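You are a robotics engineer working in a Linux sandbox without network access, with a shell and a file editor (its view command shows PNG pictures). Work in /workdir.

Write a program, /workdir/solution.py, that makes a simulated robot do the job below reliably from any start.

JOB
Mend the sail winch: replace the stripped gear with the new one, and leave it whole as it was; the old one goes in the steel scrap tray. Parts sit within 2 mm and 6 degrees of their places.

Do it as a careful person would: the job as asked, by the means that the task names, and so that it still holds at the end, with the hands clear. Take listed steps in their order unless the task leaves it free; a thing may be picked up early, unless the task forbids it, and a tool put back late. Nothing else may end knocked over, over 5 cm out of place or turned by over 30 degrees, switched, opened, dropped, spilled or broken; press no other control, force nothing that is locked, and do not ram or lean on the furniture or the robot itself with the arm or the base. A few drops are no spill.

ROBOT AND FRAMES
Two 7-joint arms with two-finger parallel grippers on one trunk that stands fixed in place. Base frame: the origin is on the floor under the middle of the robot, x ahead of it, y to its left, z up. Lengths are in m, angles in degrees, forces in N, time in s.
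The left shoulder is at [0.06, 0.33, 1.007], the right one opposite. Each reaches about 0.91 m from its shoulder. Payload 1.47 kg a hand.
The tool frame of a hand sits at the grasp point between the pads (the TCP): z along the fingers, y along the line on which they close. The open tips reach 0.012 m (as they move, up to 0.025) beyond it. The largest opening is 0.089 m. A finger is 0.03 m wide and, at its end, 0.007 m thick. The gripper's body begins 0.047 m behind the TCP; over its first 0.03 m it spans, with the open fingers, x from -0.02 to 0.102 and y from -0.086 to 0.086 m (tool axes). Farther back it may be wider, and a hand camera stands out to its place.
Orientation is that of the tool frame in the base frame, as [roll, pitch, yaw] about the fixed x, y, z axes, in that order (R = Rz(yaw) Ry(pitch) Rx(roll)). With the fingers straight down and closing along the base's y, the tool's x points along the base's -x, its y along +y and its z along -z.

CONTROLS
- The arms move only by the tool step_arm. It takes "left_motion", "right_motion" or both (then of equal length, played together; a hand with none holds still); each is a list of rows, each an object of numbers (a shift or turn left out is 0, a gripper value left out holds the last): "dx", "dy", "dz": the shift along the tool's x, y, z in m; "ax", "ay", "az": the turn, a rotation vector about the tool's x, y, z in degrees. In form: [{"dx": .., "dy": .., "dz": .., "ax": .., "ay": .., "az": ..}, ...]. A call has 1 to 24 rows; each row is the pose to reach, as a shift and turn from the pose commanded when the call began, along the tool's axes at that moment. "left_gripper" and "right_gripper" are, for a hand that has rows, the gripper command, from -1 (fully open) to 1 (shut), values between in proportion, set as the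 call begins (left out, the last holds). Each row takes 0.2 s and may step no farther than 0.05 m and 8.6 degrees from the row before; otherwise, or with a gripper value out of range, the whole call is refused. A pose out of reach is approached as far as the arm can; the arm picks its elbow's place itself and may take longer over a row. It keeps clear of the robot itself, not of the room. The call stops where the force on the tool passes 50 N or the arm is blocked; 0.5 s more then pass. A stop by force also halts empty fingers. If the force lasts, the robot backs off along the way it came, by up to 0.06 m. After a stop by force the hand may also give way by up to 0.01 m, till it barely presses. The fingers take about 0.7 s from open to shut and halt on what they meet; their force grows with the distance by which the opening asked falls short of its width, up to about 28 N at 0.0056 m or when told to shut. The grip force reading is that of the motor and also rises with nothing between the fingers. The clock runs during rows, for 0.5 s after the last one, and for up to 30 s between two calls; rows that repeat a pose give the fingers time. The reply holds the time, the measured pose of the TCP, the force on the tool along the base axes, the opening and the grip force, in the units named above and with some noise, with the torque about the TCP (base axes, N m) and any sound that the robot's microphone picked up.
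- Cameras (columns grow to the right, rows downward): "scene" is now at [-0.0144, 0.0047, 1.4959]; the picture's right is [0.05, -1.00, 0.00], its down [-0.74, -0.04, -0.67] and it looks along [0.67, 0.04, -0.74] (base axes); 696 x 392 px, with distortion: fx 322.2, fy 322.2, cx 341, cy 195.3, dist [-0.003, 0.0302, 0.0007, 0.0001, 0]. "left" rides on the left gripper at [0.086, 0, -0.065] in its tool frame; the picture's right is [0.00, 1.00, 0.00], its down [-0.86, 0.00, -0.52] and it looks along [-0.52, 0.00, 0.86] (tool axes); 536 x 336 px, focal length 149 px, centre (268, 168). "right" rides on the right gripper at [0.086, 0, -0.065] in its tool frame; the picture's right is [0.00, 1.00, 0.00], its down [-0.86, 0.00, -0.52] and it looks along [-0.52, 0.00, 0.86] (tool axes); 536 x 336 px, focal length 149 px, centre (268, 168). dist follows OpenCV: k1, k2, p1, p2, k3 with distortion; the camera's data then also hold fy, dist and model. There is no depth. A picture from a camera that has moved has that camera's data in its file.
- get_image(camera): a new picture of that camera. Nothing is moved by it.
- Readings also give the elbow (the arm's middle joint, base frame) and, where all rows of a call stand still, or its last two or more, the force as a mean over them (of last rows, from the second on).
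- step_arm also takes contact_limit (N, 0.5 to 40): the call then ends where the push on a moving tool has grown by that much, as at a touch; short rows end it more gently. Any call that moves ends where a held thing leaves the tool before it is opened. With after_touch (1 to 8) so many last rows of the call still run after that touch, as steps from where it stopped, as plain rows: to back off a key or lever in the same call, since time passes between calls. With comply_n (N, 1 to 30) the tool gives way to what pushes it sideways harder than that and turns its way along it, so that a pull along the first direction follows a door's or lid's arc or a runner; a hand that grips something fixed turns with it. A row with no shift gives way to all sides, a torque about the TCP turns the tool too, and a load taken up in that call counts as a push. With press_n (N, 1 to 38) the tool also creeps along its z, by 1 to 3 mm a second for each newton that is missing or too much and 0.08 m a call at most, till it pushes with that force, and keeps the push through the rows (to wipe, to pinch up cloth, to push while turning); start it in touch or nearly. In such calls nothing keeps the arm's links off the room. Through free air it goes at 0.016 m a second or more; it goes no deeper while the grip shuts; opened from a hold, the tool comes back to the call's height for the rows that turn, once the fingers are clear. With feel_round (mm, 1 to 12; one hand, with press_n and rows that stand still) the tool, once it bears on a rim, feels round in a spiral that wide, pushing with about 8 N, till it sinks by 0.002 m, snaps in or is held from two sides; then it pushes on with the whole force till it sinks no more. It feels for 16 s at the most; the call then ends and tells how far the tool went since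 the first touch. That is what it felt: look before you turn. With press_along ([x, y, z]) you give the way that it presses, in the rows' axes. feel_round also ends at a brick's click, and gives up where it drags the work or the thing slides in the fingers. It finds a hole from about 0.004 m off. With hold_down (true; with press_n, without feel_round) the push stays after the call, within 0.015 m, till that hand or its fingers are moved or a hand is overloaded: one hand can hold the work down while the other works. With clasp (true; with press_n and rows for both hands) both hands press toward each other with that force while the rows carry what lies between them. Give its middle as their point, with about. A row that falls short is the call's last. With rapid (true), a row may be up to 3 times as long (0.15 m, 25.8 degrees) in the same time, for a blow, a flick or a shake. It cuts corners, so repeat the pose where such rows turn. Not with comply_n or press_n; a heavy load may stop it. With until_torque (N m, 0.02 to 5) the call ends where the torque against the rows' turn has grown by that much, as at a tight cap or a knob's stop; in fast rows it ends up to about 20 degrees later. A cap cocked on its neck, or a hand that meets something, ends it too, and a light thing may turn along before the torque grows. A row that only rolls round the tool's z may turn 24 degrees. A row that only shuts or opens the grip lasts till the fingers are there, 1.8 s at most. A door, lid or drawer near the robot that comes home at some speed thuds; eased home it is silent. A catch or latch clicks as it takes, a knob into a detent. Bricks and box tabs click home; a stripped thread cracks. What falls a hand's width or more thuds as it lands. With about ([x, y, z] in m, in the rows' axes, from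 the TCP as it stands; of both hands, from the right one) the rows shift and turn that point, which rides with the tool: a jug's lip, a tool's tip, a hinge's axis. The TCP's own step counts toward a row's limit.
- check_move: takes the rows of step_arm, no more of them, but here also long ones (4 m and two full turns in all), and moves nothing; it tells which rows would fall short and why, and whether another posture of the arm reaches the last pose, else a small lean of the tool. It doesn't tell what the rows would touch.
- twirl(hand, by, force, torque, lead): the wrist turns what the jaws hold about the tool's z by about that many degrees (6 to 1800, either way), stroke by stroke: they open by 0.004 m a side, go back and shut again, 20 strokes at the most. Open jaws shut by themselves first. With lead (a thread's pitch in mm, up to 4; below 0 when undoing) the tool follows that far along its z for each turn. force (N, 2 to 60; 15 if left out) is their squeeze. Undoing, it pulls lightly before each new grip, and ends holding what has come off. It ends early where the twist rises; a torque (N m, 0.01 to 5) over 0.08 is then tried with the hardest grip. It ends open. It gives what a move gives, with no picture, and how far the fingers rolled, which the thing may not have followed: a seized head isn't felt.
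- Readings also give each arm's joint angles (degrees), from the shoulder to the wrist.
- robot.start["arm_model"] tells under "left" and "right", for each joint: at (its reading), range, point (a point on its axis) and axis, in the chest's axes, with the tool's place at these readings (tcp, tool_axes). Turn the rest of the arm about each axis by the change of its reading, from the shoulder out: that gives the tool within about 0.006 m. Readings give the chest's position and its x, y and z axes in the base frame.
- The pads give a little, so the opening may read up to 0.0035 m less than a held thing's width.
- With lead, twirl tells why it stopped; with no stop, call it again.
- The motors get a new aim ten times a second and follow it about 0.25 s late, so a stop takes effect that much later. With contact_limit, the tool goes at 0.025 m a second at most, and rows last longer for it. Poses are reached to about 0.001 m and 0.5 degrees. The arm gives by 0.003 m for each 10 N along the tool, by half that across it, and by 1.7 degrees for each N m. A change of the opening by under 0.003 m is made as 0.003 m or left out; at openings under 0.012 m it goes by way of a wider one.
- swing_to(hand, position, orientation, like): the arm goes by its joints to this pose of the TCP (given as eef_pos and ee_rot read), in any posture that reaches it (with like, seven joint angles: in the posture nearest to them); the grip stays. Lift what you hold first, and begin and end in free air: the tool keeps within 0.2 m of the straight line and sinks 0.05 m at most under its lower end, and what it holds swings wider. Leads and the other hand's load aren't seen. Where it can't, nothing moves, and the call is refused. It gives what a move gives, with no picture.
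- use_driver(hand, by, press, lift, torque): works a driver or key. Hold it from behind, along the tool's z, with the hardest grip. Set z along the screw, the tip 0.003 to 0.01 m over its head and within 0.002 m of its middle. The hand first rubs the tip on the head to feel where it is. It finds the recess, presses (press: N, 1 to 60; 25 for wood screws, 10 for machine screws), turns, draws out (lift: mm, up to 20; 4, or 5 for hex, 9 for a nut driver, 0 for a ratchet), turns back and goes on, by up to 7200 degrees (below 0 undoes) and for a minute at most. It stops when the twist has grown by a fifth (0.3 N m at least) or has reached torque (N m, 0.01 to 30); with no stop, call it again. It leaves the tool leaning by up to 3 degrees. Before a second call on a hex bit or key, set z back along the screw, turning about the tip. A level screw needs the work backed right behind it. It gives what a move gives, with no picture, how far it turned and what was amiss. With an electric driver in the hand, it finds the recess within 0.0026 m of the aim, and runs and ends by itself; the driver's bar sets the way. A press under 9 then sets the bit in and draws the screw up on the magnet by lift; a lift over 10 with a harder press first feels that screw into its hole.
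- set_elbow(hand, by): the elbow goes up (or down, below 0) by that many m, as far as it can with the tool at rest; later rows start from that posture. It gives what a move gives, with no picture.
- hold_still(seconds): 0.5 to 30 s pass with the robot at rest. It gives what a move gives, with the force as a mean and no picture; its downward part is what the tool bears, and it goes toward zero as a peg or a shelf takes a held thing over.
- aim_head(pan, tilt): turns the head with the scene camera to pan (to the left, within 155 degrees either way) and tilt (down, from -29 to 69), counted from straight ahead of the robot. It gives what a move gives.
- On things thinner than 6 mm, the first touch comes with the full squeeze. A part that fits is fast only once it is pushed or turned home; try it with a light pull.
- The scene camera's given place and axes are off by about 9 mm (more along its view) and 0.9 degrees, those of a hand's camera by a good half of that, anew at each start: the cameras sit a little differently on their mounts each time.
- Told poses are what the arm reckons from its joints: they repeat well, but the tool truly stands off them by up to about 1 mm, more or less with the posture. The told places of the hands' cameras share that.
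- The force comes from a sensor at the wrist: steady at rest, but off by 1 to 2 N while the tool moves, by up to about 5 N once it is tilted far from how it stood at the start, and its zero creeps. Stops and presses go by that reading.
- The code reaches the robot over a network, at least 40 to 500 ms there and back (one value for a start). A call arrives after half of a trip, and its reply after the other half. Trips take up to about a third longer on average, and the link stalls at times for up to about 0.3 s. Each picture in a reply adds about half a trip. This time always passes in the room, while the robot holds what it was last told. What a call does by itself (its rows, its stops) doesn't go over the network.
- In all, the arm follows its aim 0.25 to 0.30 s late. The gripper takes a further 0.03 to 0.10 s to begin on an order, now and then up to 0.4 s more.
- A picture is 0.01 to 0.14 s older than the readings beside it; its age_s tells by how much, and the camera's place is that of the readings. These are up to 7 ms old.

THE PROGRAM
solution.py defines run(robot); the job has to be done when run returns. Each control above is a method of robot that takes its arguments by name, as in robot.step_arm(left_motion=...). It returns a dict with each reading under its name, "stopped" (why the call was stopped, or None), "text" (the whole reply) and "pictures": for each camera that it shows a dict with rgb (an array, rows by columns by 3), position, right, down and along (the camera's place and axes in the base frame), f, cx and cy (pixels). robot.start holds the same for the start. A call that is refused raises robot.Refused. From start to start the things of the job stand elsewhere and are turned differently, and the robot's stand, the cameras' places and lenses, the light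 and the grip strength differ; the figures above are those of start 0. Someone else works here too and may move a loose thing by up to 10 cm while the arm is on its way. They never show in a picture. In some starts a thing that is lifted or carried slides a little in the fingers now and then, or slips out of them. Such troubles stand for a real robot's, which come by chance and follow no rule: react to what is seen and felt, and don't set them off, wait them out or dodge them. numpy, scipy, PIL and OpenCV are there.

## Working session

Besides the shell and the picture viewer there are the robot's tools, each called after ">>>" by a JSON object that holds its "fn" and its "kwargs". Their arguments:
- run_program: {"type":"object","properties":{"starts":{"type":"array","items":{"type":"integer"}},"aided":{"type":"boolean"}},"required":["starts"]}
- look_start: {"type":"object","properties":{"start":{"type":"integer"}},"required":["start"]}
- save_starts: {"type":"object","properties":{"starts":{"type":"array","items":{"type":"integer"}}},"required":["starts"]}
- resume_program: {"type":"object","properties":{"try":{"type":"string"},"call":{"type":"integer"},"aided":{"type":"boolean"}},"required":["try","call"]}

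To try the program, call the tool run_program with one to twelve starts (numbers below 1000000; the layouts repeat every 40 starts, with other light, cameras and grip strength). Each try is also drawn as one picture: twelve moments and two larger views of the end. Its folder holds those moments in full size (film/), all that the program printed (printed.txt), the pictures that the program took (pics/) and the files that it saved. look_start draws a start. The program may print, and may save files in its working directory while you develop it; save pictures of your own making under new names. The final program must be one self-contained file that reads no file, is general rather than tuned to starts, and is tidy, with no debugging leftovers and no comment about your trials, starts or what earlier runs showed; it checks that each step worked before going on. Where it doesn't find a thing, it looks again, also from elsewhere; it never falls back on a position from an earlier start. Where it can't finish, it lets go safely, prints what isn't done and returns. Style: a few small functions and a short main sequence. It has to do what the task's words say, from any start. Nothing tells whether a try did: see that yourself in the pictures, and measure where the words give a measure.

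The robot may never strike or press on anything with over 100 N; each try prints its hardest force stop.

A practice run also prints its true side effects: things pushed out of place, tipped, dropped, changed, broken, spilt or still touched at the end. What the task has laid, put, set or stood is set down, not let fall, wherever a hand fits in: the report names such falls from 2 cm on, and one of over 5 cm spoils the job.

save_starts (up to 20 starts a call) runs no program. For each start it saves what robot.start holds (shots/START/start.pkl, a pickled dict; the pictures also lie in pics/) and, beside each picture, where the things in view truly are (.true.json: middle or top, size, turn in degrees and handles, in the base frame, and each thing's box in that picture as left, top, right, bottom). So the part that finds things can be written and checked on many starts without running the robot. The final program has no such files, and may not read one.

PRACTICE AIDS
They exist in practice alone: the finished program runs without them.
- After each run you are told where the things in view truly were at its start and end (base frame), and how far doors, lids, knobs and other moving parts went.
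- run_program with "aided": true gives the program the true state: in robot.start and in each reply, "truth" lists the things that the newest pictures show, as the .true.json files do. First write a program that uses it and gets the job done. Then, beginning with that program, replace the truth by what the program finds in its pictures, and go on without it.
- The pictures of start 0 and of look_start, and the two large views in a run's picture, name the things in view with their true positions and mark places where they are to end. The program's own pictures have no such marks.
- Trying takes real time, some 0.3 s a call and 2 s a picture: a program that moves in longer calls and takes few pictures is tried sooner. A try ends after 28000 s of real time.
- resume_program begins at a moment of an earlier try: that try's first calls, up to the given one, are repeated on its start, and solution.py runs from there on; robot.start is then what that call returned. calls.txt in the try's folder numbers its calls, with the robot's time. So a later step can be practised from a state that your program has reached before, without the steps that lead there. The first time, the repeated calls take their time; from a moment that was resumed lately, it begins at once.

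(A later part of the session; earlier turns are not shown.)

>>> {"fn": "run_program", "kwargs": {"starts": [224,225,226,227,228,229,230,231,232,233,234,235]}}

```text
start 224: the program ran to its end; ended at 362 s after 213 calls; force stops 0; side effects: none; picture: runs/045_start224/film.png
truly, at the start (base frame, m): new gear middle [0.753, 0.235, 0.767], turned -39.0 degrees; gear cover middle [0.661, 0.336, 0.798], turned -45.0 degrees; winch drum middle [0.646, 0.351, 0.818], turned -45.0 degrees; steel scrap tray top [0.605, 0.251, 0.744], turned -70.0 degrees; battery hatch middle [0.37, 0.524, 0.751], turned -45.0 degrees; crystal holder middle [0.48, 0.574, 0.761], turned -45.0 degrees; radio module middle [0.428, 0.619, 0.754], turned -45.0 degrees; crystal block middle [0.48, 0.574, 0.748], turned -45.0 degrees; cream radio set middle [0.315, 0.746, 0.787], turned -45.0 degrees
truly, at the end (base frame, m): gear cover middle [0.661, 0.336, 0.798], turned -45.0 degrees; winch drum middle [0.646, 0.351, 0.818], turned -47.0 degrees; stripped gear middle [0.604, 0.251, 0.751], turned -44.0 degrees; steel scrap tray top [0.605, 0.251, 0.744], turned -70.0 degrees; steel scrap tray middle [0.605, 0.251, 0.75], turned -70.0 degrees; peg block middle [0.752, 0.235, 0.755], turned -39.0 degrees; leaflet middle [0.88, 0.425, 0.873], turned -48.0 degrees; door middle [0.51, -0.511, 0.999], turned to 0.0 degrees (shut 0.0, open 100.0); crystal holder middle [0.48, 0.574, 0.761], turned -45.0 degrees; crystal block middle [0.48, 0.574, 0.748], turned -45.0 degrees; battery hatch middle [0.37, 0.524, 0.751], turned -45.0 degrees; radio module middle [0.428, 0.619, 0.754], turned -45.0 degrees; door lever middle [0.306, -0.715, 1.021], turned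 to -0.0 degrees (shut 0.0, open 40.0)
truly, parts that move: door turns from 0 (shut) to 100 (open) degrees: 0 at the start, 0 to 0 on the way, 0 at the end; door lever turns from 0 (shut) to 40 (open) degrees: -0 at the start, -0 to -0 on the way, -0 at the end

start 225: the program ran to its end; ended at 317 s after 229 calls; force stops 0; side effects: none; picture: runs/045_start225/film.png
truly, at the start (base frame, m): new gear middle [0.577, -0.214, 0.767], turned -94.0 degrees; gear cover middle [0.655, -0.03, 0.798], turned -90.0 degrees; winch drum middle [0.655, -0.009, 0.818], turned -90.0 degrees; steel scrap tray top [0.675, 0.13, 0.744], turned -90.0 degrees; battery hatch middle [0.582, 0.309, 0.751], turned -90.0 degrees; steel scrap tray middle [0.675, 0.13, 0.75], turned -90.0 degrees; crystal holder middle [0.695, 0.267, 0.761], turned -90.0 degrees; crystal block middle [0.695, 0.267, 0.748], turned -90.0 degrees; peg block middle [0.577, -0.214, 0.755], turned -94.0 degrees; radio module middle [0.69, 0.335, 0.754], turned -90.0 degrees
truly, at the end (base frame, m): new gear middle [0.655, -0.027, 0.796], turned -94.0 degrees; gear cover middle [0.655, -0.03, 0.798], turned -90.0 degrees; winch drum middle [0.655, -0.009, 0.818], turned -90.0 degrees; stripped gear middle [0.678, 0.133, 0.751], turned 28.0 degrees; steel scrap tray top [0.675, 0.13, 0.744], turned -90.0 degrees; steel scrap tray middle [0.675, 0.13, 0.75], turned -90.0 degrees; peg block middle [0.577, -0.214, 0.755], turned -94.0 degrees; leaflet middle [0.895, -0.122, 0.873], turned -90.0 degrees; crystal holder middle [0.695, 0.267, 0.761], turned -90.0 degrees; crystal block middle [0.695, 0.267, 0.748], turned -90.0 degrees; battery hatch middle [0.582, 0.309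, 0.751], turned -90.0 degrees; radio module middle [0.69, 0.335, 0.754], turned -90.0 degrees

start 226: the program ran to its end; ended at 365 s after 199 calls; force stops 0; side effects: none; picture: runs/045_start226/film.png
truly, at the start (base frame, m): new gear middle [0.701, -0.411, 0.767], turned -66.0 degrees; gear cover middle [0.705, -0.23, 0.798], turned -90.0 degrees; winch drum middle [0.705, -0.209, 0.818], turned -90.0 degrees; steel scrap tray top [0.725, -0.07, 0.744], turned -90.0 degrees; battery hatch middle [0.632, 0.109, 0.751], turned -90.0 degrees; peg block middle [0.701, -0.411, 0.755], turned -66.0 degrees
truly, at the end (base frame, m): new gear middle [0.7, -0.411, 0.767], turned -72.0 degrees; gear cover middle [0.602, -0.32, 0.752], turned -90.0 degrees; winch drum middle [0.598, -0.224, 0.747], turned -90.0 degrees; stripped gear middle [0.725, -0.07, 0.751], turned -61.0 degrees; steel scrap tray top [0.725, -0.07, 0.744], turned -90.0 degrees; leaflet middle [0.913, -0.318, 0.873], turned -98.0 degrees; peg block middle [0.701, -0.411, 0.755], turned -66.0 degrees; steel scrap tray middle [0.725, -0.07, 0.75], turned -90.0 degrees; crystal holder middle [0.745, 0.067, 0.761], turned -90.0 degrees; crystal block middle [0.745, 0.067, 0.748], turned -90.0 degrees
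Stopped: the new gear is lost. Not done: fit the new gear, refit the cover, refit the drum, check the tray.

start 227: the program ran to its end; ended at 310 s after 224 calls; force stops 0; side effects: none; picture: runs/045_start227/film.png
truly, at the start (base frame, m): new gear middle [0.781, 0.115, 0.767], turned -81.0 degrees; gear cover middle [0.697, 0.23, 0.798], turned -45.0 degrees; winch drum middle [0.682, 0.245, 0.818], turned -45.0 degrees; steel scrap tray top [0.602, 0.191, 0.744], turned 106.0 degrees; battery hatch middle [0.405, 0.418, 0.751], turned -45.0 degrees; crystal holder middle [0.515, 0.468, 0.761], turned -45.0 degrees; crystal block middle [0.515, 0.468, 0.748], turned -45.0 degrees; steel scrap tray middle [0.602, 0.191, 0.75], turned 106.0 degrees; radio module middle [0.463, 0.513, 0.754], turned -45.0 degrees; cream radio set middle [0.351, 0.64, 0.787], turned -45.0 degrees; leaflet middle [0.8, 0.377, 0.873], turned -44.0 degrees
truly, at the end (base frame, m): gear cover middle [0.697, 0.23, 0.798], turned -45.0 degrees; winch drum middle [0.682, 0.245, 0.818], turned -46.0 degrees; stripped gear middle [0.602, 0.19, 0.751], turned -105.0 degrees; steel scrap tray top [0.602, 0.191, 0.744], turned 106.0 degrees; steel scrap tray middle [0.602, 0.191, 0.75], turned 106.0 degrees; leaflet middle [0.8, 0.377, 0.873], turned -44.0 degrees; peg block middle [0.782, 0.116, 0.755], turned -81.0 degrees; crystal holder middle [0.515, 0.468, 0.761], turned -45.0 degrees; crystal block middle [0.515, 0.468, 0.748], turned -45.0 degrees; battery hatch middle [0.405, 0.418, 0.751], turned -45.0 degrees; door middle [0.546, -0.617, 0.999], turned to 0.0 degrees (shut 0.0, open 100.0); radio module middle [0.463, 0.513, 0.754], turned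 -45.0 degrees
truly, parts that move: door turns from 0 (shut) to 100 (open) degrees: 0 at the start, 0 to 0 on the way, 0 at the end

start 228: the program ran to its end; ended at 283 s after 203 calls; force stops 0; side effects: none; picture: runs/045_start228/film.png
truly, at the start (base frame, m): new gear middle [0.653, -0.237, 0.767], turned -61.0 degrees; gear cover middle [0.705, -0.08, 0.798], turned -90.0 degrees; winch drum middle [0.705, -0.059, 0.818], turned -90.0 degrees; steel scrap tray top [0.61, -0.065, 0.744], turned 60.0 degrees; battery hatch middle [0.632, 0.259, 0.751], turned -90.0 degrees; steel scrap tray middle [0.61, -0.065, 0.75], turned 60.0 degrees; crystal holder middle [0.745, 0.217, 0.761], turned -90.0 degrees; crystal block middle [0.745, 0.217, 0.748], turned -90.0 degrees; peg block middle [0.653, -0.237, 0.755], turned -61.0 degrees; radio module middle [0.74, 0.285, 0.754], turned -90.0 degrees
truly, at the end (base frame, m): new gear middle [0.705, -0.077, 0.796], turned -61.0 degrees; gear cover middle [0.705, -0.08, 0.798], turned -90.0 degrees; winch drum middle [0.705, -0.059, 0.818], turned -91.0 degrees; stripped gear middle [0.609, -0.05, 0.751], turned -75.0 degrees; steel scrap tray top [0.61, -0.065, 0.744], turned 60.0 degrees; steel scrap tray middle [0.61, -0.065, 0.75], turned 60.0 degrees; peg block middle [0.654, -0.238, 0.755], turned -61.0 degrees; leaflet middle [0.899, -0.049, 0.873], turned -86.0 degrees; crystal holder middle [0.745, 0.217, 0.761], turned -90.0 degrees; crystal block middle [0.745, 0.217, 0.748], turned -90.0 degrees; battery hatch middle [0.632, 0.259, 0.751], turned -90.0 degrees; radio module middle [0.74, 0.285, 0.754], turned -90.0 degrees

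start 229: the program ran to its end; ended at 334 s after 211 calls; force stops 0; side effects: none; picture: runs/045_start229/film.png
truly, at the start (base frame, m): new gear middle [0.685, -0.204, 0.767], turned -56.0 degrees; gear cover middle [0.655, -0.03, 0.798], turned -90.0 degrees; winch drum middle [0.655, -0.009, 0.818], turned -90.0 degrees; steel scrap tray top [0.675, 0.13, 0.744], turned -90.0 degrees; battery hatch middle [0.582, 0.309, 0.751], turned -90.0 degrees; steel scrap tray middle [0.675, 0.13, 0.75], turned -90.0 degrees; crystal holder middle [0.695, 0.267, 0.761], turned -90.0 degrees; crystal block middle [0.695, 0.267, 0.748], turned -90.0 degrees; peg block middle [0.685, -0.204, 0.755], turned -56.0 degrees; radio module middle [0.69, 0.335, 0.754], turned -90.0 degrees
truly, at the end (base frame, m): new gear middle [0.655, -0.027, 0.796], turned -55.0 degrees; gear cover middle [0.655, -0.03, 0.798], turned -90.0 degrees; winch drum middle [0.655, -0.009, 0.818], turned 5.0 degrees; stripped gear middle [0.676, 0.131, 0.751], turned 7.0 degrees; steel scrap tray top [0.675, 0.13, 0.744], turned -90.0 degrees; steel scrap tray middle [0.675, 0.13, 0.75], turned -90.0 degrees; peg block middle [0.685, -0.204, 0.755], turned -56.0 degrees; leaflet middle [0.872, -0.07, 0.873], turned -90.0 degrees; crystal holder middle [0.695, 0.267, 0.761], turned -90.0 degrees; crystal block middle [0.695, 0.267, 0.748], turned -90.0 degrees; battery hatch middle [0.582, 0.309, 0.751], turned -90.0 degrees; radio module middle [0.69, 0.335, 0.754], turned -90.0 degrees

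start 230: the program ran to its end; ended at 303 s after 202 calls; force stops 0; side effects: none; picture: runs/045_start230/film.png
truly, at the start (base frame, m): new gear middle [0.571, -0.102, 0.767], turned -92.0 degrees; gear cover middle [0.655, -0.08, 0.798], turned -90.0 degrees; winch drum middle [0.655, -0.059, 0.818], turned -90.0 degrees; steel scrap tray top [0.675, 0.08, 0.744], turned -90.0 degrees; battery hatch middle [0.582, 0.259, 0.751], turned -90.0 degrees; steel scrap tray middle [0.675, 0.08, 0.75], turned -90.0 degrees; crystal holder middle [0.695, 0.217, 0.761], turned -90.0 degrees; peg block middle [0.571, -0.102, 0.755], turned -92.0 degrees; crystal block middle [0.695, 0.217, 0.748], turned -90.0 degrees; radio module middle [0.69, 0.285, 0.754], turned -90.0 degrees
truly, at the end (base frame, m): new gear middle [0.655, -0.077, 0.796], turned -138.0 degrees; gear cover middle [0.655, -0.08, 0.798], turned -90.0 degrees; winch drum middle [0.655, -0.059, 0.818], turned -89.0 degrees; stripped gear middle [0.676, 0.08, 0.751], turned -4.0 degrees; steel scrap tray top [0.675, 0.08, 0.744], turned -90.0 degrees; peg block middle [0.571, -0.102, 0.755], turned -92.0 degrees; steel scrap tray middle [0.675, 0.08, 0.75], turned -90.0 degrees; leaflet middle [0.874, -0.153, 0.873], turned -83.0 degrees; crystal holder middle [0.695, 0.217, 0.761], turned -90.0 degrees; crystal block middle [0.695, 0.217, 0.748], turned -90.0 degrees; battery hatch middle [0.582, 0.259, 0.751], turned -90.0 degrees; radio module middle [0.69, 0.285, 0.754], turned -90.0 degrees

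start 231: the program ran to its end; ended at 295 s after 205 calls; force stops 0; side effects: none; picture: runs/045_start231/film.png
truly, at the start (base frame, m): new gear middle [0.715, 0.127, 0.767], turned -52.0 degrees; gear cover middle [0.626, 0.3, 0.798], turned -45.0 degrees; winch drum middle [0.611, 0.315, 0.818], turned -45.0 degrees; steel scrap tray top [0.593, 0.201, 0.744], turned 104.0 degrees; crystal holder middle [0.444, 0.539, 0.761], turned -45.0 degrees; battery hatch middle [0.335, 0.489, 0.751], turned -45.0 degrees; crystal block middle [0.444, 0.539, 0.748], turned -45.0 degrees; radio module middle [0.393, 0.583, 0.754], turned -45.0 degrees; leaflet middle [0.722, 0.486, 0.873], turned -44.0 degrees; steel scrap tray middle [0.593, 0.201, 0.75], turned 104.0 degrees; cream radio set middle [0.28, 0.711, 0.787], turned -45.0 degrees
truly, at the end (base frame, m): gear cover middle [0.626, 0.3, 0.798], turned -45.0 degrees; winch drum middle [0.611, 0.315, 0.818], turned -30.0 degrees; stripped gear middle [0.594, 0.203, 0.751], turned -89.0 degrees; steel scrap tray top [0.593, 0.201, 0.744], turned 104.0 degrees; steel scrap tray middle [0.593, 0.201, 0.75], turned 104.0 degrees; leaflet middle [0.722, 0.486, 0.873], turned -44.0 degrees; peg block middle [0.715, 0.127, 0.755], turned -52.0 degrees; door middle [0.475, -0.546, 0.999], turned to 0.0 degrees (shut 0.0, open 100.0); crystal holder middle [0.444, 0.539, 0.761], turned -45.0 degrees; crystal block middle [0.444, 0.539, 0.748], turned -45.0 degrees; battery hatch middle [0.335, 0.489, 0.751], turned -45.0 degrees; radio module middle [0.393, 0.583, 0.754], turned -45.0 degrees
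truly, parts that move: door turns from 0 (shut) to 100 (open) degrees: 0 at the start, 0 to 0 on the way, 0 at the end

start 232: the program ran to its end; ended at 297 s after 216 calls; force stops 0; side effects: none; picture: runs/045_start232/film.png
truly, at the start (base frame, m): new gear middle [0.6, -0.264, 0.767], turned -62.0 degrees; gear cover middle [0.655, -0.13, 0.798], turned -90.0 degrees; winch drum middle [0.655, -0.109, 0.818], turned -90.0 degrees; steel scrap tray top [0.675, 0.03, 0.744], turned -90.0 degrees; battery hatch middle [0.582, 0.209, 0.751], turned -90.0 degrees; crystal holder middle [0.695, 0.167, 0.761], turned -90.0 degrees; steel scrap tray middle [0.675, 0.03, 0.75], turned -90.0 degrees; peg block middle [0.6, -0.264, 0.755], turned -62.0 degrees; crystal block middle [0.695, 0.167, 0.748], turned -90.0 degrees; radio module middle [0.69, 0.235, 0.754], turned -90.0 degrees; cream radio set middle [0.701, 0.405, 0.787], turned -90.0 degrees
truly, at the end (base frame, m): new gear middle [0.655, -0.127, 0.796], turned -62.0 degrees; gear cover middle [0.655, -0.13, 0.798], turned -90.0 degrees; winch drum middle [0.655, -0.109, 0.818], turned -90.0 degrees; stripped gear middle [0.675, 0.032, 0.751], turned -61.0 degrees; steel scrap tray top [0.675, 0.03, 0.744], turned -90.0 degrees; peg block middle [0.6, -0.264, 0.755], turned -62.0 degrees; steel scrap tray middle [0.675, 0.03, 0.75], turned -90.0 degrees; leaflet middle [0.857, -0.191, 0.873], turned -81.0 degrees; crystal holder middle [0.695, 0.167, 0.761], turned -90.0 degrees; crystal block middle [0.695, 0.167, 0.748], turned -90.0 degrees; battery hatch middle [0.582, 0.209, 0.751], turned -90.0 degrees; radio module middle [0.69, 0.235, 0.754], turned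 -90.0 degrees

start 233: the program ran to its end; ended at 367 s after 216 calls; force stops 0; side effects: none; picture: runs/045_start233/film.png
truly, at the start (base frame, m): new gear middle [0.592, -0.373, 0.767], turned -114.0 degrees; gear cover middle [0.655, -0.23, 0.798], turned -90.0 degrees; winch drum middle [0.655, -0.209, 0.818], turned -90.0 degrees; steel scrap tray top [0.571, -0.234, 0.744], turned -97.0 degrees; battery hatch middle [0.582, 0.109, 0.751], turned -90.0 degrees; peg block middle [0.592, -0.373, 0.755], turned -114.0 degrees; crystal holder middle [0.695, 0.067, 0.761], turned -90.0 degrees; crystal block middle [0.695, 0.067, 0.748], turned -90.0 degrees; radio module middle [0.69, 0.135, 0.754], turned -90.0 degrees; steel scrap tray middle [0.571, -0.234, 0.75], turned -97.0 degrees; cream radio set middle [0.701, 0.305, 0.787], turned -90.0 degrees
truly, at the end (base frame, m): new gear middle [0.655, -0.227, 0.796], turned -113.0 degrees; gear cover middle [0.655, -0.23, 0.798], turned -90.0 degrees; winch drum middle [0.655, -0.209, 0.818], turned -89.0 degrees; stripped gear middle [0.573, -0.235, 0.751], turned 165.0 degrees; steel scrap tray top [0.571, -0.234, 0.744], turned -97.0 degrees; steel scrap tray middle [0.571, -0.234, 0.75], turned -97.0 degrees; peg block middle [0.593, -0.373, 0.755], turned -115.0 degrees; leaflet middle [0.84, -0.328, 0.873], turned -87.0 degrees; crystal holder middle [0.695, 0.067, 0.761], turned -90.0 degrees; crystal block middle [0.695, 0.067, 0.748], turned -90.0 degrees; battery hatch middle [0.582, 0.109, 0.751], turned -90.0 degrees; radio module middle [0.69, 0.135, 0.754], turned -90.0 degrees

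start 234: the program ran to its end; ended at 420 s after 259 calls; force stops 0; side effects: none; picture: runs/045_start234/film.png
truly, at the start (base frame, m): new gear middle [0.661, -0.33, 0.767], turned -56.0 degrees; gear cover middle [0.705, -0.18, 0.798], turned -90.0 degrees; winch drum middle [0.705, -0.159, 0.818], turned -90.0 degrees; steel scrap tray top [0.725, -0.02, 0.744], turned -90.0 degrees; peg block middle [0.661, -0.33, 0.755], turned -56.0 degrees; battery hatch middle [0.632, 0.159, 0.751], turned -90.0 degrees
truly, at the end (base frame, m): new gear middle [0.705, -0.177, 0.796], turned -56.0 degrees; gear cover middle [0.705, -0.18, 0.798], turned -90.0 degrees; winch drum middle [0.705, -0.159, 0.818], turned -89.0 degrees; stripped gear middle [0.722, -0.016, 0.751], turned -156.0 degrees; steel scrap tray top [0.723, -0.02, 0.744], turned -90.0 degrees; peg block middle [0.661, -0.33, 0.755], turned -56.0 degrees; leaflet middle [0.887, -0.242, 0.873], turned -89.0 degrees; steel scrap tray middle [0.723, -0.02, 0.75], turned -90.0 degrees; crystal holder middle [0.745, 0.117, 0.761], turned -90.0 degrees; crystal block middle [0.745, 0.117, 0.748], turned -90.0 degrees; battery hatch middle [0.632, 0.159, 0.751], turned -90.0 degrees; radio module middle [0.74, 0.185, 0.754], turned -90.0 degrees

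start 235: the program ran to its end; ended at 332 s after 235 calls; force stops 0; side effects: none; picture: runs/045_start235/film.png
truly, at the start (base frame, m): new gear middle [0.564, -0.146, 0.767], turned -125.0 degrees; gear cover middle [0.655, -0.03, 0.798], turned -90.0 degrees; winch drum middle [0.655, -0.009, 0.818], turned -90.0 degrees; steel scrap tray top [0.675, 0.13, 0.744], turned -90.0 degrees; peg block middle [0.564, -0.146, 0.755], turned -125.0 degrees; battery hatch middle [0.582, 0.309, 0.751], turned -90.0 degrees
truly, at the end (base frame, m): new gear middle [0.655, -0.027, 0.796], turned -125.0 degrees; gear cover middle [0.655, -0.03, 0.798], turned -90.0 degrees; winch drum middle [0.655, -0.009, 0.818], turned -90.0 degrees; stripped gear middle [0.665, 0.132, 0.751], turned 33.0 degrees; steel scrap tray top [0.665, 0.13, 0.744], turned -89.0 degrees; peg block middle [0.564, -0.146, 0.755], turned -125.0 degrees; steel scrap tray middle [0.665, 0.13, 0.75], turned -89.0 degrees; leaflet middle [0.886, -0.059, 0.873], turned -87.0 degrees; crystal holder middle [0.695, 0.267, 0.761], turned -90.0 degrees; crystal block middle [0.695, 0.267, 0.748], turned -90.0 degrees; battery hatch middle [0.582, 0.309, 0.751], turned -90.0 degrees; radio module middle [0.69, 0.335, 0.754], turned -90.0 degrees
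```

View /workdir/runs/045_start226/film.png

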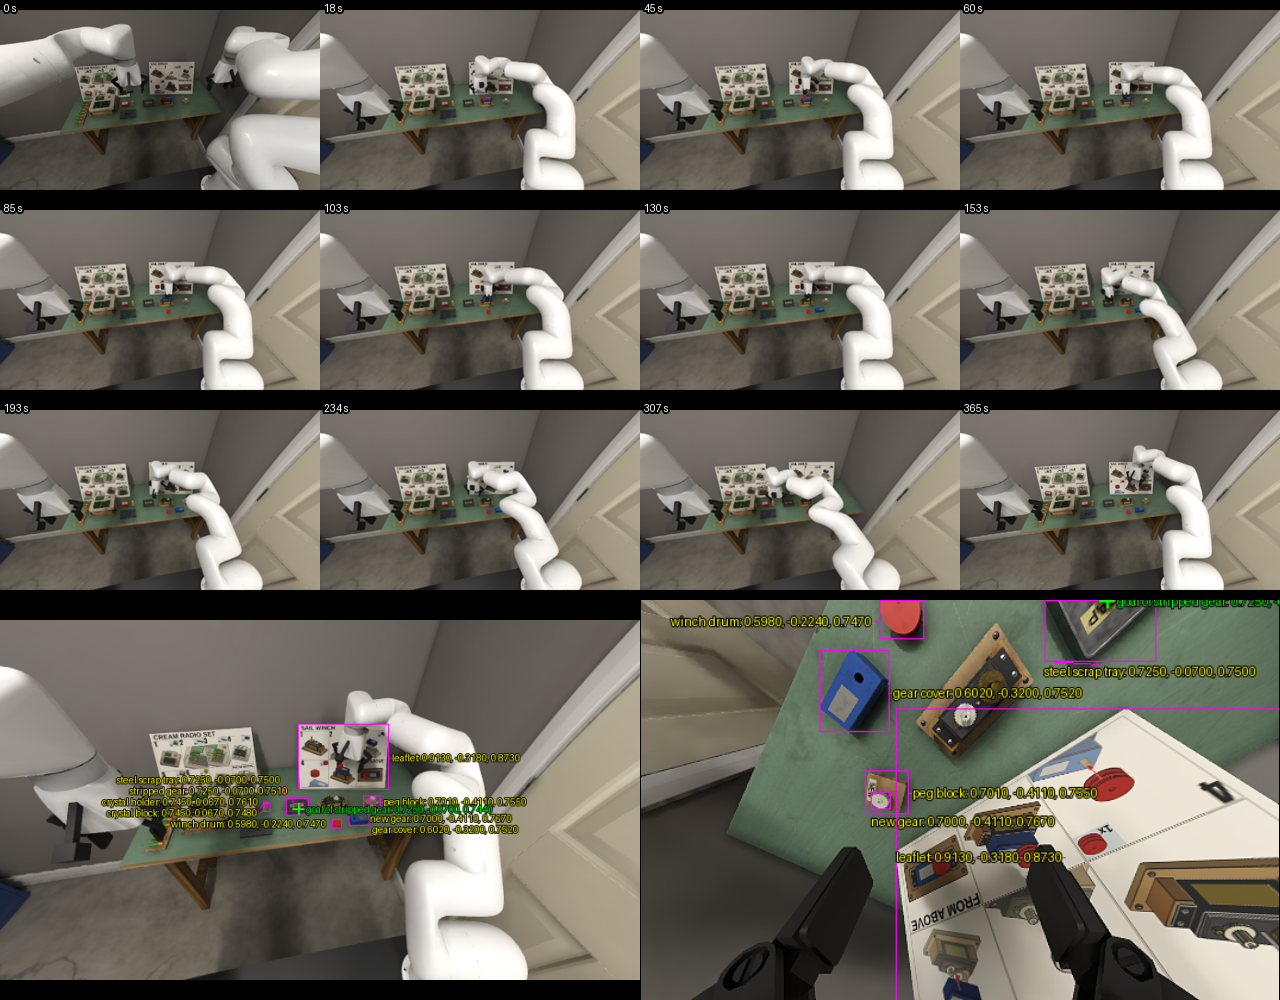

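```bash
cd /workdir && cp core.py core_v6.py; cat runs/045_start226/printed.txt; sed -n '105,200p' runs/045_start226/calls.txt | cut -c1-200; ls runs/045_start226/pics | tail -120 | tr '\n' ' '; cat v.py; cat mk.sh tail.py
```

```text
Stopped: the new gear is lost. Not done: fit the new gear, refit the cover, refit the drum, check the tray.
105 159.1 s get_image
106 162.6 s step_arm
107 162.8 s get_image
108 165.4 s step_arm
109 165.7 s get_image
110 166.8 s step_arm
111 167.0 s get_image
112 169.1 s step_arm
113 170.1 s step_arm
114 171.6 s step_arm
115 173.1 s step_arm
116 174.2 s step_arm
117 177.4 s step_arm
118 177.6 s get_image
119 181.0 s step_arm
120 184.3 s step_arm
121 185.6 s step_arm
122 188.7 s step_arm
123 188.9 s get_image
124 193.2 s step_arm
125 193.4 s get_image
126 194.6 s set_elbow
127 197.9 s step_arm
128 198.1 s get_image
129 199.4 s set_elbow
130 202.8 s step_arm
131 203.0 s get_image
132 204.3 s set_elbow
133 207.4 s step_arm
134 207.7 s get_image
135 209.0 s set_elbow
136 220.2 s step_arm
137 225.2 s step_arm
138 225.4 s get_image
139 229.5 s step_arm
140 229.7 s get_image
141 230.8 s set_elbow
142 234.0 s step_arm
143 234.2 s get_image
144 235.3 s set_elbow
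145 238.5 s step_arm
146 238.7 s get_image
147 239.9 s set_elbow
148 243.0 s step_arm
149 243.2 s get_image
150 244.5 s set_elbow
151 255.1 s step_arm
152 260.0 s step_arm
153 260.2 s get_image
154 264.1 s step_arm
155 264.2 s get_image
156 265.4 s set_elbow
157 268.6 s step_arm
158 268.8 s get_image
159 269.9 s set_elbow
160 273.3 s step_arm
161 273.5 s get_image
162 274.6 s set_elbow
163 278.2 s step_arm
164 278.5 s get_image
165 280.0 s set_elbow
166 290.6 s step_arm
167 295.7 s step_arm
168 299.1 s step_arm
169 299.3 s get_image
170 301.9 s step_arm
171 302.1 s get_image
172 303.6 s set_elbow
173 306.7 s step_arm
174 306.9 s get_image
175 308.1 s set_elbow
176 311.4 s step_arm
177 311.6 s get_image
178 312.8 s set_elbow
179 316.1 s step_arm
180 316.3 s get_image
181 317.8 s set_elbow
182 329.3 s step_arm
183 332.4 s step_arm
184 332.7 s get_image
185 337.9 s step_arm
186 340.3 s step_arm
187 340.5 s get_image
188 341.9 s set_elbow
189 345.1 s step_arm
190 345.3 s get_image
191 346.4 s set_elbow
192 349.9 s step_arm
193 350.1 s get_image
194 351.4 s set_elbow
195 354.5 s step_arm
196 354.7 s get_image
197 356.0 s set_elbow
198 364.0 s step_arm
199 365.4 s step_arm
000_left.json 000_left.png 000_right.json 000_right.png 000_scene.json 000_scene.png 005_right.json 005_right.png 007_right.json 007_right.png 010_right.json 010_right.png 013_right.json 013_right.png 015_right.json 015_right.png 018_right.json 018_right.png 020_right.json 020_right.png 031_right.json 031_right.png 063_right.json 063_right.png 096_right.json 096_right.png 115_right.json 115_right.png 119_right.json 119_right.png 127_right.json 127_right.png 129_right.json 129_right.png 132_right.json 132_right.png 134_right.json 134_right.png 136_right.json 136_right.png 144_right.json 144_right.png 150_right.json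 150_right.png 153_right.json 153_right.png 156_right.json 156_right.png 159_right.json 159_right.png 163_right.json 163_right.png 168_right.json 168_right.png 170_right.json 170_right.png 174_right.json 174_right.png 177_right.json 177_right.png 180_right.json 180_right.png 185_right.json 185_right.png 187_right.json 187_right.png 191_right.json 191_right.png 194_right.json 194_right.png 197_right.json 197_right.png 203_right.json 203_right.png 205_right.json 205_right.png 209_right.json 209_right.png 212_right.json 212_right.png 215_right.json 215_right.png 220_right.json 220_right.png 223_right.json 223_right.png 226_right.json 226_right.png 230_right.json 230_right.png 233_right.json 233_right.png import pickle,cv2,numpy as np,sys
# usage: v.py out scale cols crop files...
out,sc,cols,crop=sys.argv[1],float(sys.argv[2]),int(sys.argv[3]),sys.argv[4]
ims=[]
for f in sys.argv[5:]:
    im=pickle.load(open(f,'rb'))['rgb'][:,:,::-1] if f.endswith('pkl') else cv2.imread(f)
    if crop!='-':
        x0,y0,x1,y1=map(int,crop.split(','));im=im[y0:y1,x0:x1]
    im=cv2.resize(im,None,fx=sc,fy=sc,interpolation=cv2.INTER_CUBIC if sc>1 else cv2.INTER_AREA)
    cv2.putText(im,f.replace('runs/','').replace('.pkl',''),(4,14),0,.45,(0,255,255),1)
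    ims.append(im)
H=max(i.shape[0] for i in ims);W=max(i.shape[1] for i in ims)
ims=[cv2.copyMakeBorder(i,0,H-i.shape[0],0,W-i.shape[1],0) for i in ims]
while len(ims)%cols: ims.append(ims[0]*0)
cv2.imwrite(out,np.vstack([np.hstack(ims[i:i+cols]) for i in range(0,len(ims),cols)]))
#!/bin/bash
cd /workdir
(cat core.py; echo; echo "TRACE_BIG = [n for n in ('survey','remove','scrap','fit','take_off','put_aside','pick','insert','press_home','withdraw','study','grab','stand_up','to_tray','recover') if hasattr(Bench, n)]"; echo "TRACE_SMALL = [n for n in ('find','tray','plan','free_spot','feel_top','set_down','seize') if hasattr(Bench, n)]"; cat tail.py) > solution.py
python3 -c "import ast;ast.parse(open('solution.py').read())"


# ======== development logging only ========
import pickle, time, traceback, functools
np.set_printoptions(precision=4, suppress=True, linewidth=200)
LOG = open('log.txt', 'w', buffering=1)
S = dict(n=0, depth=0, truth={}, hand=None, bench=None)
TN = {'drum': 'winch drum', 'cover': 'gear cover', 'stripped gear': 'stripped gear', 'new gear': 'new gear'}
def log(*a): print('  ' * S['depth'] + ' '.join(str(x) for x in a), file=LOG)
def fmt(x):
    if isinstance(x, Part): return x.name
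    if isinstance(x, (tuple, list)): return '(' + ', '.join(fmt(y) for y in x) + ')'
    if isinstance(x, (float, np.floating)): return '%.4f' % x
    if isinstance(x, Rotation): return 'rot'
    if isinstance(x, np.ndarray) and x.size > 12: return 'arr'
    return 'view' if isinstance(x, View) else 'fn' if callable(x) else str(x)
def state():
    h = S['hand']
    if not h: return ''
    b = S['bench']
    p = b.local(h.pos) * 1000 if b else h.pos
    return 't=%.0f p=%s h=%.1f l=%.1f w=%.4f F=%s e=%s' % (h.reply['time'], np.round(p, 1), wrap(h.heading - (b.axis if b else 0)), h.lean, h.read('gripper_width'), h.read('ft_force'), np.round(h.read('elbow')[1:], 2))
def trace(cls, name, pre=True):
    f = getattr(cls, name)
    @functools.wraps(f)
    def g(self, *a, **k):
        if cls is Bench: S['bench'], S['hand'] = self, self.hand
        if pre: log('>', name, fmt(a))
        S['depth'] += 1
        try: r = f(self, *a, **k)
        except Exception as e:
            S['depth'] -= 1; log('!', name, repr(e), state()); raise
        S['depth'] -= 1
        log('<', name, fmt(r), state() if name not in ('find', 'tray', 'plan', 'free_spot', 'in_tray') else '')
        if name == 'find' and r and TN[a[1].name] in S['truth']:
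            t = S['truth'][TN[a[1].name]]
            log('    err', np.round((r[0] - [*t['centre'][:2], t['foot_top_z'][0]]) @ axes(self.axis).T * 1000, 1), '%.1f' % wrap(r[1] - t['yaw'] - 180), 'tilt', t['tilt'])
        if name == 'study':
            t = S['truth'].get(TN[a[0].name]); up = r[1].apply(UP)
            log('    POSE', np.round(self.local(r[0]) * 1000), 'tilt %.0f' % np.degrees(np.arccos(up[2])), t and ('true', np.round(self.local(np.array(t['centre'])) * 1000).tolist(), t['tilt']))
        if name == 'survey':
            log('SURVEY', self.at, self.axis, self.hand.mount.round(2), 'back', self.back)
            if 'gear cover' in S['truth']:
                t = S['truth']['gear cover']; log('SURVEYERR', np.round((self.at - [*t['centre'][:2], 0.74]) @ axes(self.axis).T * 1000, 1), '%.2f' % wrap(self.axis - t['yaw'] - 180))
        return r
    setattr(cls, name, g)
for n in TRACE_BIG: trace(Bench, n)
for n in TRACE_SMALL: trace(Bench, n, False)
trace(Hand, 'grip', False)
def _look(self):
    r = self.robot.get_image(camera=self.side)
    S['truth'] = {t['name']: t for t in r.get('truth', []) if 'centre' in t}
    b = S['bench']
    pickle.dump(dict(r['pictures'][self.side], truth=S['truth'], side=self.side, tcp=self.pos, rot=self.rot.as_matrix(), width=self.read('gripper_width'), time=self.reply['time'],
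                     mount=self.mount, at=b.at.copy(), axis=b.axis, back=getattr(b, 'back', None)), open('%02d.pkl' % S['n'], 'wb'))
    log('look', S['n']); S['n'] += 1
    part = S.pop('fell', None)
    if part:
        t = S['truth'].get(TN[part.name])
        log('LANDED', part.name, S['n'] - 1, t and (np.round(b.local(np.array(t['centre'])) * 1000).tolist(), 'tilt', t['tilt'], 'yaw', round(wrap(t['yaw'] + 180 - b.axis))))
    return View(r['pictures'][self.side], self.mount)
Hand.look = _look
_step = Hand.step
def step(self, rows, opening=None, **how):
    part = self.holds
    try: return _step(self, rows, opening, **how)
    except Mishap:
        S['fell'] = part; raise
    finally:
        ex = [x for x in self.reply['text'].split('\n') if not x.startswith(('left_', 'right_', 'time', 'chest', 'head', 'right joints', 'left joints', 'stopped in row'))]
        st = self.reply['stopped']
        if ex or st or 'press_n' in how: log('.', {k: v for k, v in how.items()}, ' '.join(ex)[:170], '' if not st else 'touch' if 'as much as' in st else st[:120], state())
Hand.step = step
_fit_pose = fit_pose
def fit_pose(views, part, rough):
    r = _fit_pose(views, part, rough)
    log('FIT', part.name, 'at', np.round(S['bench'].local(rough) * 1000), 'score %.2f' % r[0], 'views to', S['n'] - 1)
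    return r
_run = run
def run(robot):
    try: _run(robot)
    except Exception:
        traceback.print_exc(); log(traceback.format_exc())
    log('END', state())
```

```bash
cd /workdir && P=runs/045_start226/pics; python3 v.py /tmp/a.png 1.2 2 - $P/127_right.png $P/129_right.png $P/132_right.png $P/134_right.png $P/136_right.png $P/144_right.png; cat $P/136_right.json; sed -n '100,118p' runs/045_start226/calls.txt; ./mk.sh
```

```text
{"position": [0.6998, -0.4951, 0.8873], "right": [-1.0, 0.0013, 0.0015], "down": [0.002, 0.8578, 0.514], "along": [-0.0005, 0.514, -0.8578], "f": 148.7, "cx": 268.0, "cy": 168.0, "age_s": 0.04}100 153.2 s step_arm
101 154.5 s step_arm
102 157.2 s step_arm
103 157.4 s get_image
104 158.9 s step_arm
105 159.1 s get_image
106 162.6 s step_arm
107 162.8 s get_image
108 165.4 s step_arm
109 165.7 s get_image
110 166.8 s step_arm
111 167.0 s get_image
112 169.1 s step_arm
113 170.1 s step_arm
114 171.6 s step_arm
115 173.1 s step_arm
116 174.2 s step_arm
117 177.4 s step_arm
118 177.6 s get_image
```

View /tmp/a.png

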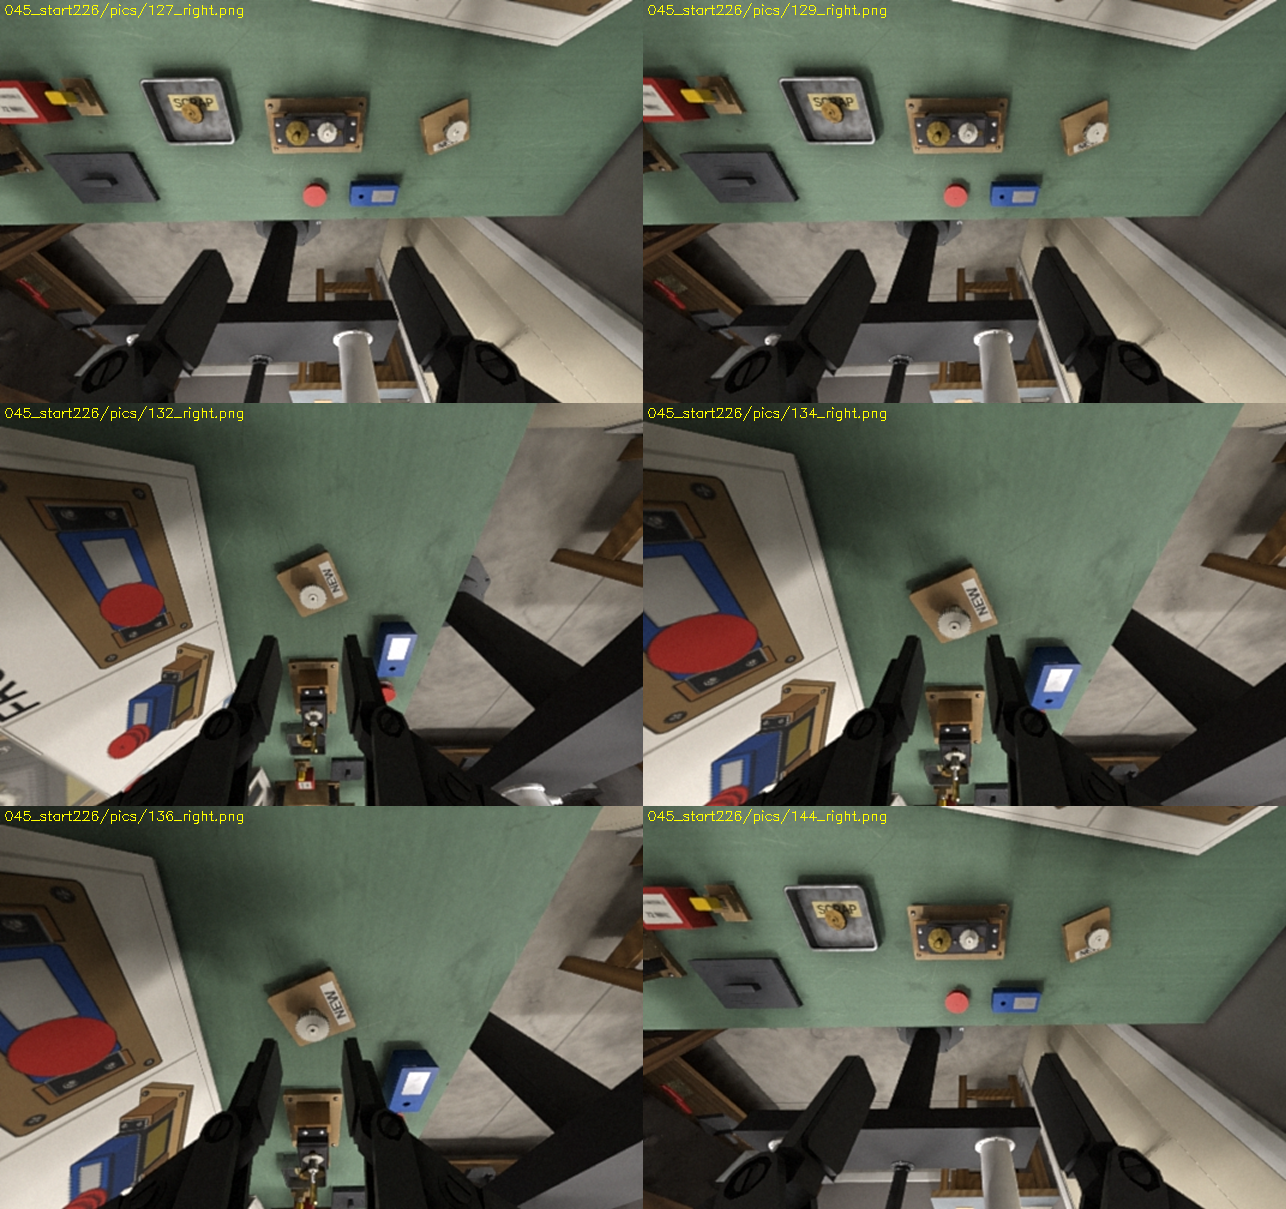

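>>> {"fn": "run_program", "kwargs": {"starts": [226], "aided": true}}

```text
start 226: the program ran to its end; ended at 299 s after 199 calls; force stops 0; side effects: none; picture: runs/046_start226/film.png
truly, at the start (base frame, m): new gear middle [0.701, -0.411, 0.767], turned -66.0 degrees; gear cover middle [0.705, -0.23, 0.798], turned -90.0 degrees; winch drum middle [0.705, -0.209, 0.818], turned -90.0 degrees; steel scrap tray top [0.725, -0.07, 0.744], turned -90.0 degrees; battery hatch middle [0.632, 0.109, 0.751], turned -90.0 degrees; peg block middle [0.701, -0.411, 0.755], turned -66.0 degrees
truly, at the end (base frame, m): new gear middle [0.705, -0.227, 0.796], turned -67.0 degrees; gear cover middle [0.705, -0.23, 0.798], turned -90.0 degrees; winch drum middle [0.705, -0.209, 0.818], turned -90.0 degrees; stripped gear middle [0.726, -0.071, 0.751], turned -58.0 degrees; steel scrap tray top [0.725, -0.07, 0.744], turned -90.0 degrees; steel scrap tray middle [0.725, -0.07, 0.75], turned -90.0 degrees; peg block middle [0.7, -0.411, 0.755], turned -66.0 degrees; leaflet middle [0.913, -0.318, 0.873], turned -98.0 degrees; crystal holder middle [0.745, 0.067, 0.761], turned -90.0 degrees; crystal block middle [0.745, 0.067, 0.748], turned -90.0 degrees; battery hatch middle [0.632, 0.109, 0.751], turned -90.0 degrees; radio module middle [0.74, 0.135, 0.754], turned -90.0 degrees
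```

```bash
cd /workdir; grep -n -A32 '> fit (new gear)' runs/046_start226/log.txt | cut -c1-220; echo; cat x9.py; echo ----; cat inject.py; echo ----; cat x7.py; ls runs/045_start226
```

```text
70:> fit (new gear)
71-  > pick (new gear)
72-    look 13
73-    < find ([ 0.6999 -0.4099  0.7592], 0) 
74-        err [ 1.1  1.1 -0.8] -114.0 tilt 0
75-    < plan ([ 0.6999 -0.4099  0.7915], 89.8880, 0) 
76-    look 14
77-    < find ([ 0.6999 -0.4091  0.7592], 0) 
78-        err [ 1.9  1.1 -0.8] -114.0 tilt 0
79-    < plan ([ 0.6999 -0.4091  0.7915], 89.8880, 0) 
80-    look 15
81-    < find ([ 0.6999 -0.4087  0.7592], 0) 
82-        err [ 2.3  1.1 -0.8] -114.0 tilt 0
83-    < plan ([ 0.6999 -0.4087  0.7915], 89.8880, 0) 
84-    look 16
85-    < find ([ 0.6999 -0.4091  0.7592], 0) 
86-        err [ 1.9  1.1 -0.8] -114.0 tilt 0
87-    < plan ([ 0.6999 -0.4091  0.7915], 89.8880, 0) 
88-      < grip True t=176 p=[-180.3    4.1   52.8] h=-0.2 l=-0.3 w=0.0228 F=[-0.5  0.3  0.4] e=[-0.41  1.17]
89-    < seize True t=178 p=[-179.9    4.4   76.3] h=0.3 l=0.1 w=0.0228 F=[-0.3  0.1  0.2] e=[-0.4   1.18]
90-  < pick 89.8880 t=178 p=[-179.9    4.4   76.3] h=0.3 l=0.1 w=0.0228 F=[-0.3  0.1  0.2] e=[-0.4   1.18]
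91-  > insert (new gear, 89.8880)
92-    . {'contact_limit': 3}  touch t=188 p=[ 3.3 -0.4 81.3] h=-0.1 l=-0.4 w=0.0228 F=[-0.6  0.3  0.8] e=[-0.34  1.17]
93-  < insert True t=188 p=[ 3.3 -0.4 81.3] h=-0.1 l=-0.4 w=0.0228 F=[-0.6  0.3  0.8] e=[-0.34  1.17]
94-  > press_home (new gear)
95-      . {'contact_limit': 2}  touch t=194 p=[ 3.   0.3 86.5] h=-0.1 l=0.1 w=0.0137 F=[-0.4  0.3  1.1] e=[-0.34  1.17]
96-      . {'contact_limit': 2}  touch t=196 p=[ 3.4 -0.  86.5] h=-0.1 l=0.2 w=0.0137 F=[-0.7  0.4  0.8] e=[-0.34  1.17]
97-    < feel_top -0.0000 t=196 p=[ 3.4 -0.  86.5] h=-0.1 l=0.2 w=0.0137 F=[-0.7  0.4  0.8] e=[-0.34  1.17]
98-    . {'press_n': 4, 'comply_n': 2}   t=198 p=[ 3.4 -0.2 86.4] h=-0.1 l=0.2 w=0.0137 F=[-2.3  0.1  3.6] e=[-0.34  1.17]
99-      . {'contact_limit': 2}  touch t=201 p=[ 3.4 -0.6 86.5] h=-0.1 l=0.1 w=0.0137 F=[-0.4  0.3  0.9] e=[-0.34  1.17]
100-      . {'contact_limit': 2}  touch t=203 p=[ 3.5  0.3 86.6] h=-0.1 l=-0.2 w=0.0137 F=[-0.5  0.7  1. ] e=[-0.34  1.17]
101-    < feel_top 0.0000 t=203 p=[ 3.5  0.3 86.6] h=-0.1 l=-0.2 w=0.0137 F=[-0.5  0.7  1. ] e=[-0.34  1.17]
102-  < press_home True t=203 p=[ 3.5  0.3 86.6] h=-0.1 l=-0.2 w=0.0137 F=[-0.5  0.7  1. ] e=[-0.34  1.17]


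import zlib, base64
ST = pickle.loads(zlib.decompress(base64.b64decode('eJzt289rXFUUB/CZ/GqrIhSKLS4EN6Fu0hY3FQpTG6HgYBaCLnQxvJmmvGgnKZOZakDBTVsjDze5RXCjO3eiG7uQGndu6sI/wIUiCrpwqa7qJKlQO28m795z7r3n3Hy/i5Awc8/3fN4EMjNJ3pu5dbNe28275mQxlfVN8cTqoHt1Y6HVWestL3QHV/orWa+XbZjisVZvubO2ut7vDTp9s2WK2d17muLQ6qW9u2yZZu26Way3zU3zsjnZrDenr5t8tpi91N+4urxzZOryWbP5/t6t00X9nFlaWnrx3jC7H5q1vmlvLp64+PzlrUf//qVx76PetdaX327f7h3/+djnvzXM8OZiJnt7Zd3kU8Xceie7kvWGY/Oji4dX7sw//fHGq+fNjeHwYra7Nljtm3wmP7SzUn7kv4Xmhl8c3Vw8/elf3ee+bh05/+vdi2fy7PfGn9+dmu8+80/jw69W7n72yA+N0y/88dobH3yx/frZZ29PP/XT9l51O+u8afITO33fX/vmkydP3dne6zv8Vrbeame95dHKl16pN3+8YfLHi6n2mQfx75ThL2Tz9x8QJJnU1QQ44ATGAadHB5xWnRNOiw444ATGDadEB9wBw+nQueJU6IDTqgPu4OEU6Ag4+TrgDiJOvA44rToaTrguaVzaOiJOtg444ASGihOtI+Mk64DTqgMOOHlhsMnVseCE6nhsaeNk6oA76DiROjacRB1wwMWWlIQPJ1AHHHDAhQ1wonAWbdpwVnXKcHZ9mnDWfXpwDoVqcC6FOnCOhSpwro0KcO6V0nGkSuE4WqdoHLVUMo5cKhhHb2XEMesYStXjJrWKxXG06sdNqAUOuGi48b1icRwPXQq4scXARcExfF8CFwdHf5KSAo5+dSLgyC96ROOqbacVR3yjATjJONrpqDjae3ucuAgPHelwdNzkBSlnheMoZ2XjKGel2Jx/N8eI8+MauyHhqDChew8nzhPQvYEb50PoPNoLjlvoOtMfjl/neEy8zi3AAQcccMABB5xOG3DAAQcccMABB5w8G3DAARc4SeO86WK7duLLBpzvAKcU583G81/canE8U2TimMZEwbEVS9QB5xvnSwcccMABJxVnNVsXznq6Xxxf7cT76scR+pz3dylzwZE6XXZ3KgpwTUeaA1SExP2/3Pf88LgH+r0Oj4Wr+ayJjiv74c87Oiau5q1mX1sAXPlzG6a5wPkMcI5zgfOZlHG+ava3hcJ56AHOd4Bznguct3jrAc5zfPVUsKWNU/s+A3DsreVL+JobFeetRoANONLgFHFVbMBx7OBtMHB+ogXntKY2nNVBpbhqZ/Xi9p/hzRYON3aOSw3HMty4snlONZJx5JooOFE24NT+dTpwwMnDcfcCBxxwwInARXpqWb2XhOPWMffSbMw45mKiLR4uRIDTiuPVxcY8HOCAAy5oUrYBBxxwgQMccAJxrLrYloeTsg04rThOG3ABw2oDLmCAU2oDDjjgAgc44BLHxbaMBDjggAsb4ICTh+O0ARcywAEHXNgAB1ziuNiWkQAHHHBhAxxwaeNiU0YDHHBJ42JLSgIccLElJQFOqw444JLGxZaUBDjgYktKkjSOTxcbUhI2G3CBk7INOOBiQ8oCHHACk7INOOAkBjjgBAY4pTbggJMY4IATmJRtwAHnXsxuKukIhWO5NM5dXnH2xyn9YXHWx2kLBMVZnyduIMHG8W0lF8dw4YFzCXCecaUjiK4JqwE3cQJ5CaJr/GZp4CrbgJOFq27Th7OwAQdc1RFEW9I4G5v1a57IODvb2DbbaxEGN3G3ynWWl6LyEhw2ywew+mHqEjw4T+/tUXfgsZGfgqWBsxpA3oHKmrCbVRtwtisQVYjQ3Jq7/4npm/Zg4V92gUxR')))
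def run(robot):
    h = Hand(robot, 'right', robot.start); h.mount = ST['mount']
    b = Bench(h, ST['at']); b.axis, b.back, b.was_bare = ST['axis'], ST['back'], ST['was_bare']
    b.floor = placed(lattice(0.34, 0.22, CELL), b.at, b.axis)
    try:
        b.remove(NEW); b.fit(NEW); b.fit(COVER); b.fit(DRUM); b.scrap(False)
    except Trouble as e: print('Stopped', e)
    b.withdraw(); log('END', state())
----


# ======== development only: lets a part go on purpose, to exercise the recovery ========
J = dict(left={}, rng=None)
_go = Hand.go
def go(self, pos, heading, lean=0, opening=None, within=0.003, **how):
    part = self.holds
    if part and part.name in J['left'] and not how:
        d = np.linalg.norm(pos - self.pos)
        if d > J['left'][part.name]:
            k = J['left'].pop(part.name) / d
            _go(self, self.pos + k * (pos - self.pos), self.heading + k * wrap(heading - self.heading), self.lean + k * (lean - self.lean))
            log('INJECT', part.name, state())
            self.holds = None
            self.step([{}], part.width + 0.005)
            self.holds = part
            self.step([{}] * 3, 0)
        else:
            J['left'][part.name] -= d
    return _go(self, pos, heading, lean, opening, within, **how)
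Hand.go = go
def seed(robot): J['rng'] = np.random.default_rng(int(abs(robot.start['pictures']['scene']['position']).sum() * 1e4 + robot.start['pictures']['scene']['f'] * 10) + SALT)
----
SALT = 7
_main = run
def run(robot):
    seed(robot); rng = J['rng']
    J['left'] = {(DRUM, COVER)[rng.integers(2)].name: rng.uniform(0.07, 0.12)}
    _main(robot)
calls.txt
film
film.png
pics
printed.txt
solution.py
```

```bash
cd /workdir && cat > solution.py <<'EOF'
def run(robot):
    print('\n'.join(l for l in robot.start['text'].split('\n') if not l.startswith(('left', 'chest', 'head'))))
EOF
grep -n "" runs/046_start226/calls.txt | sed -n '108,122p'
```

```text
108:108 168.9 s get_image
109:109 170.0 s step_arm
110:110 170.2 s get_image
111:111 172.2 s step_arm
112:112 173.2 s step_arm
113:113 174.1 s step_arm
114:114 175.9 s step_arm
115:115 177.6 s step_arm
116:116 178.9 s step_arm
117:117 181.2 s step_arm
118:118 182.3 s step_arm
119:119 183.2 s step_arm
120:120 184.2 s step_arm
121:121 185.1 s step_arm
122:122 186.1 s step_arm
```

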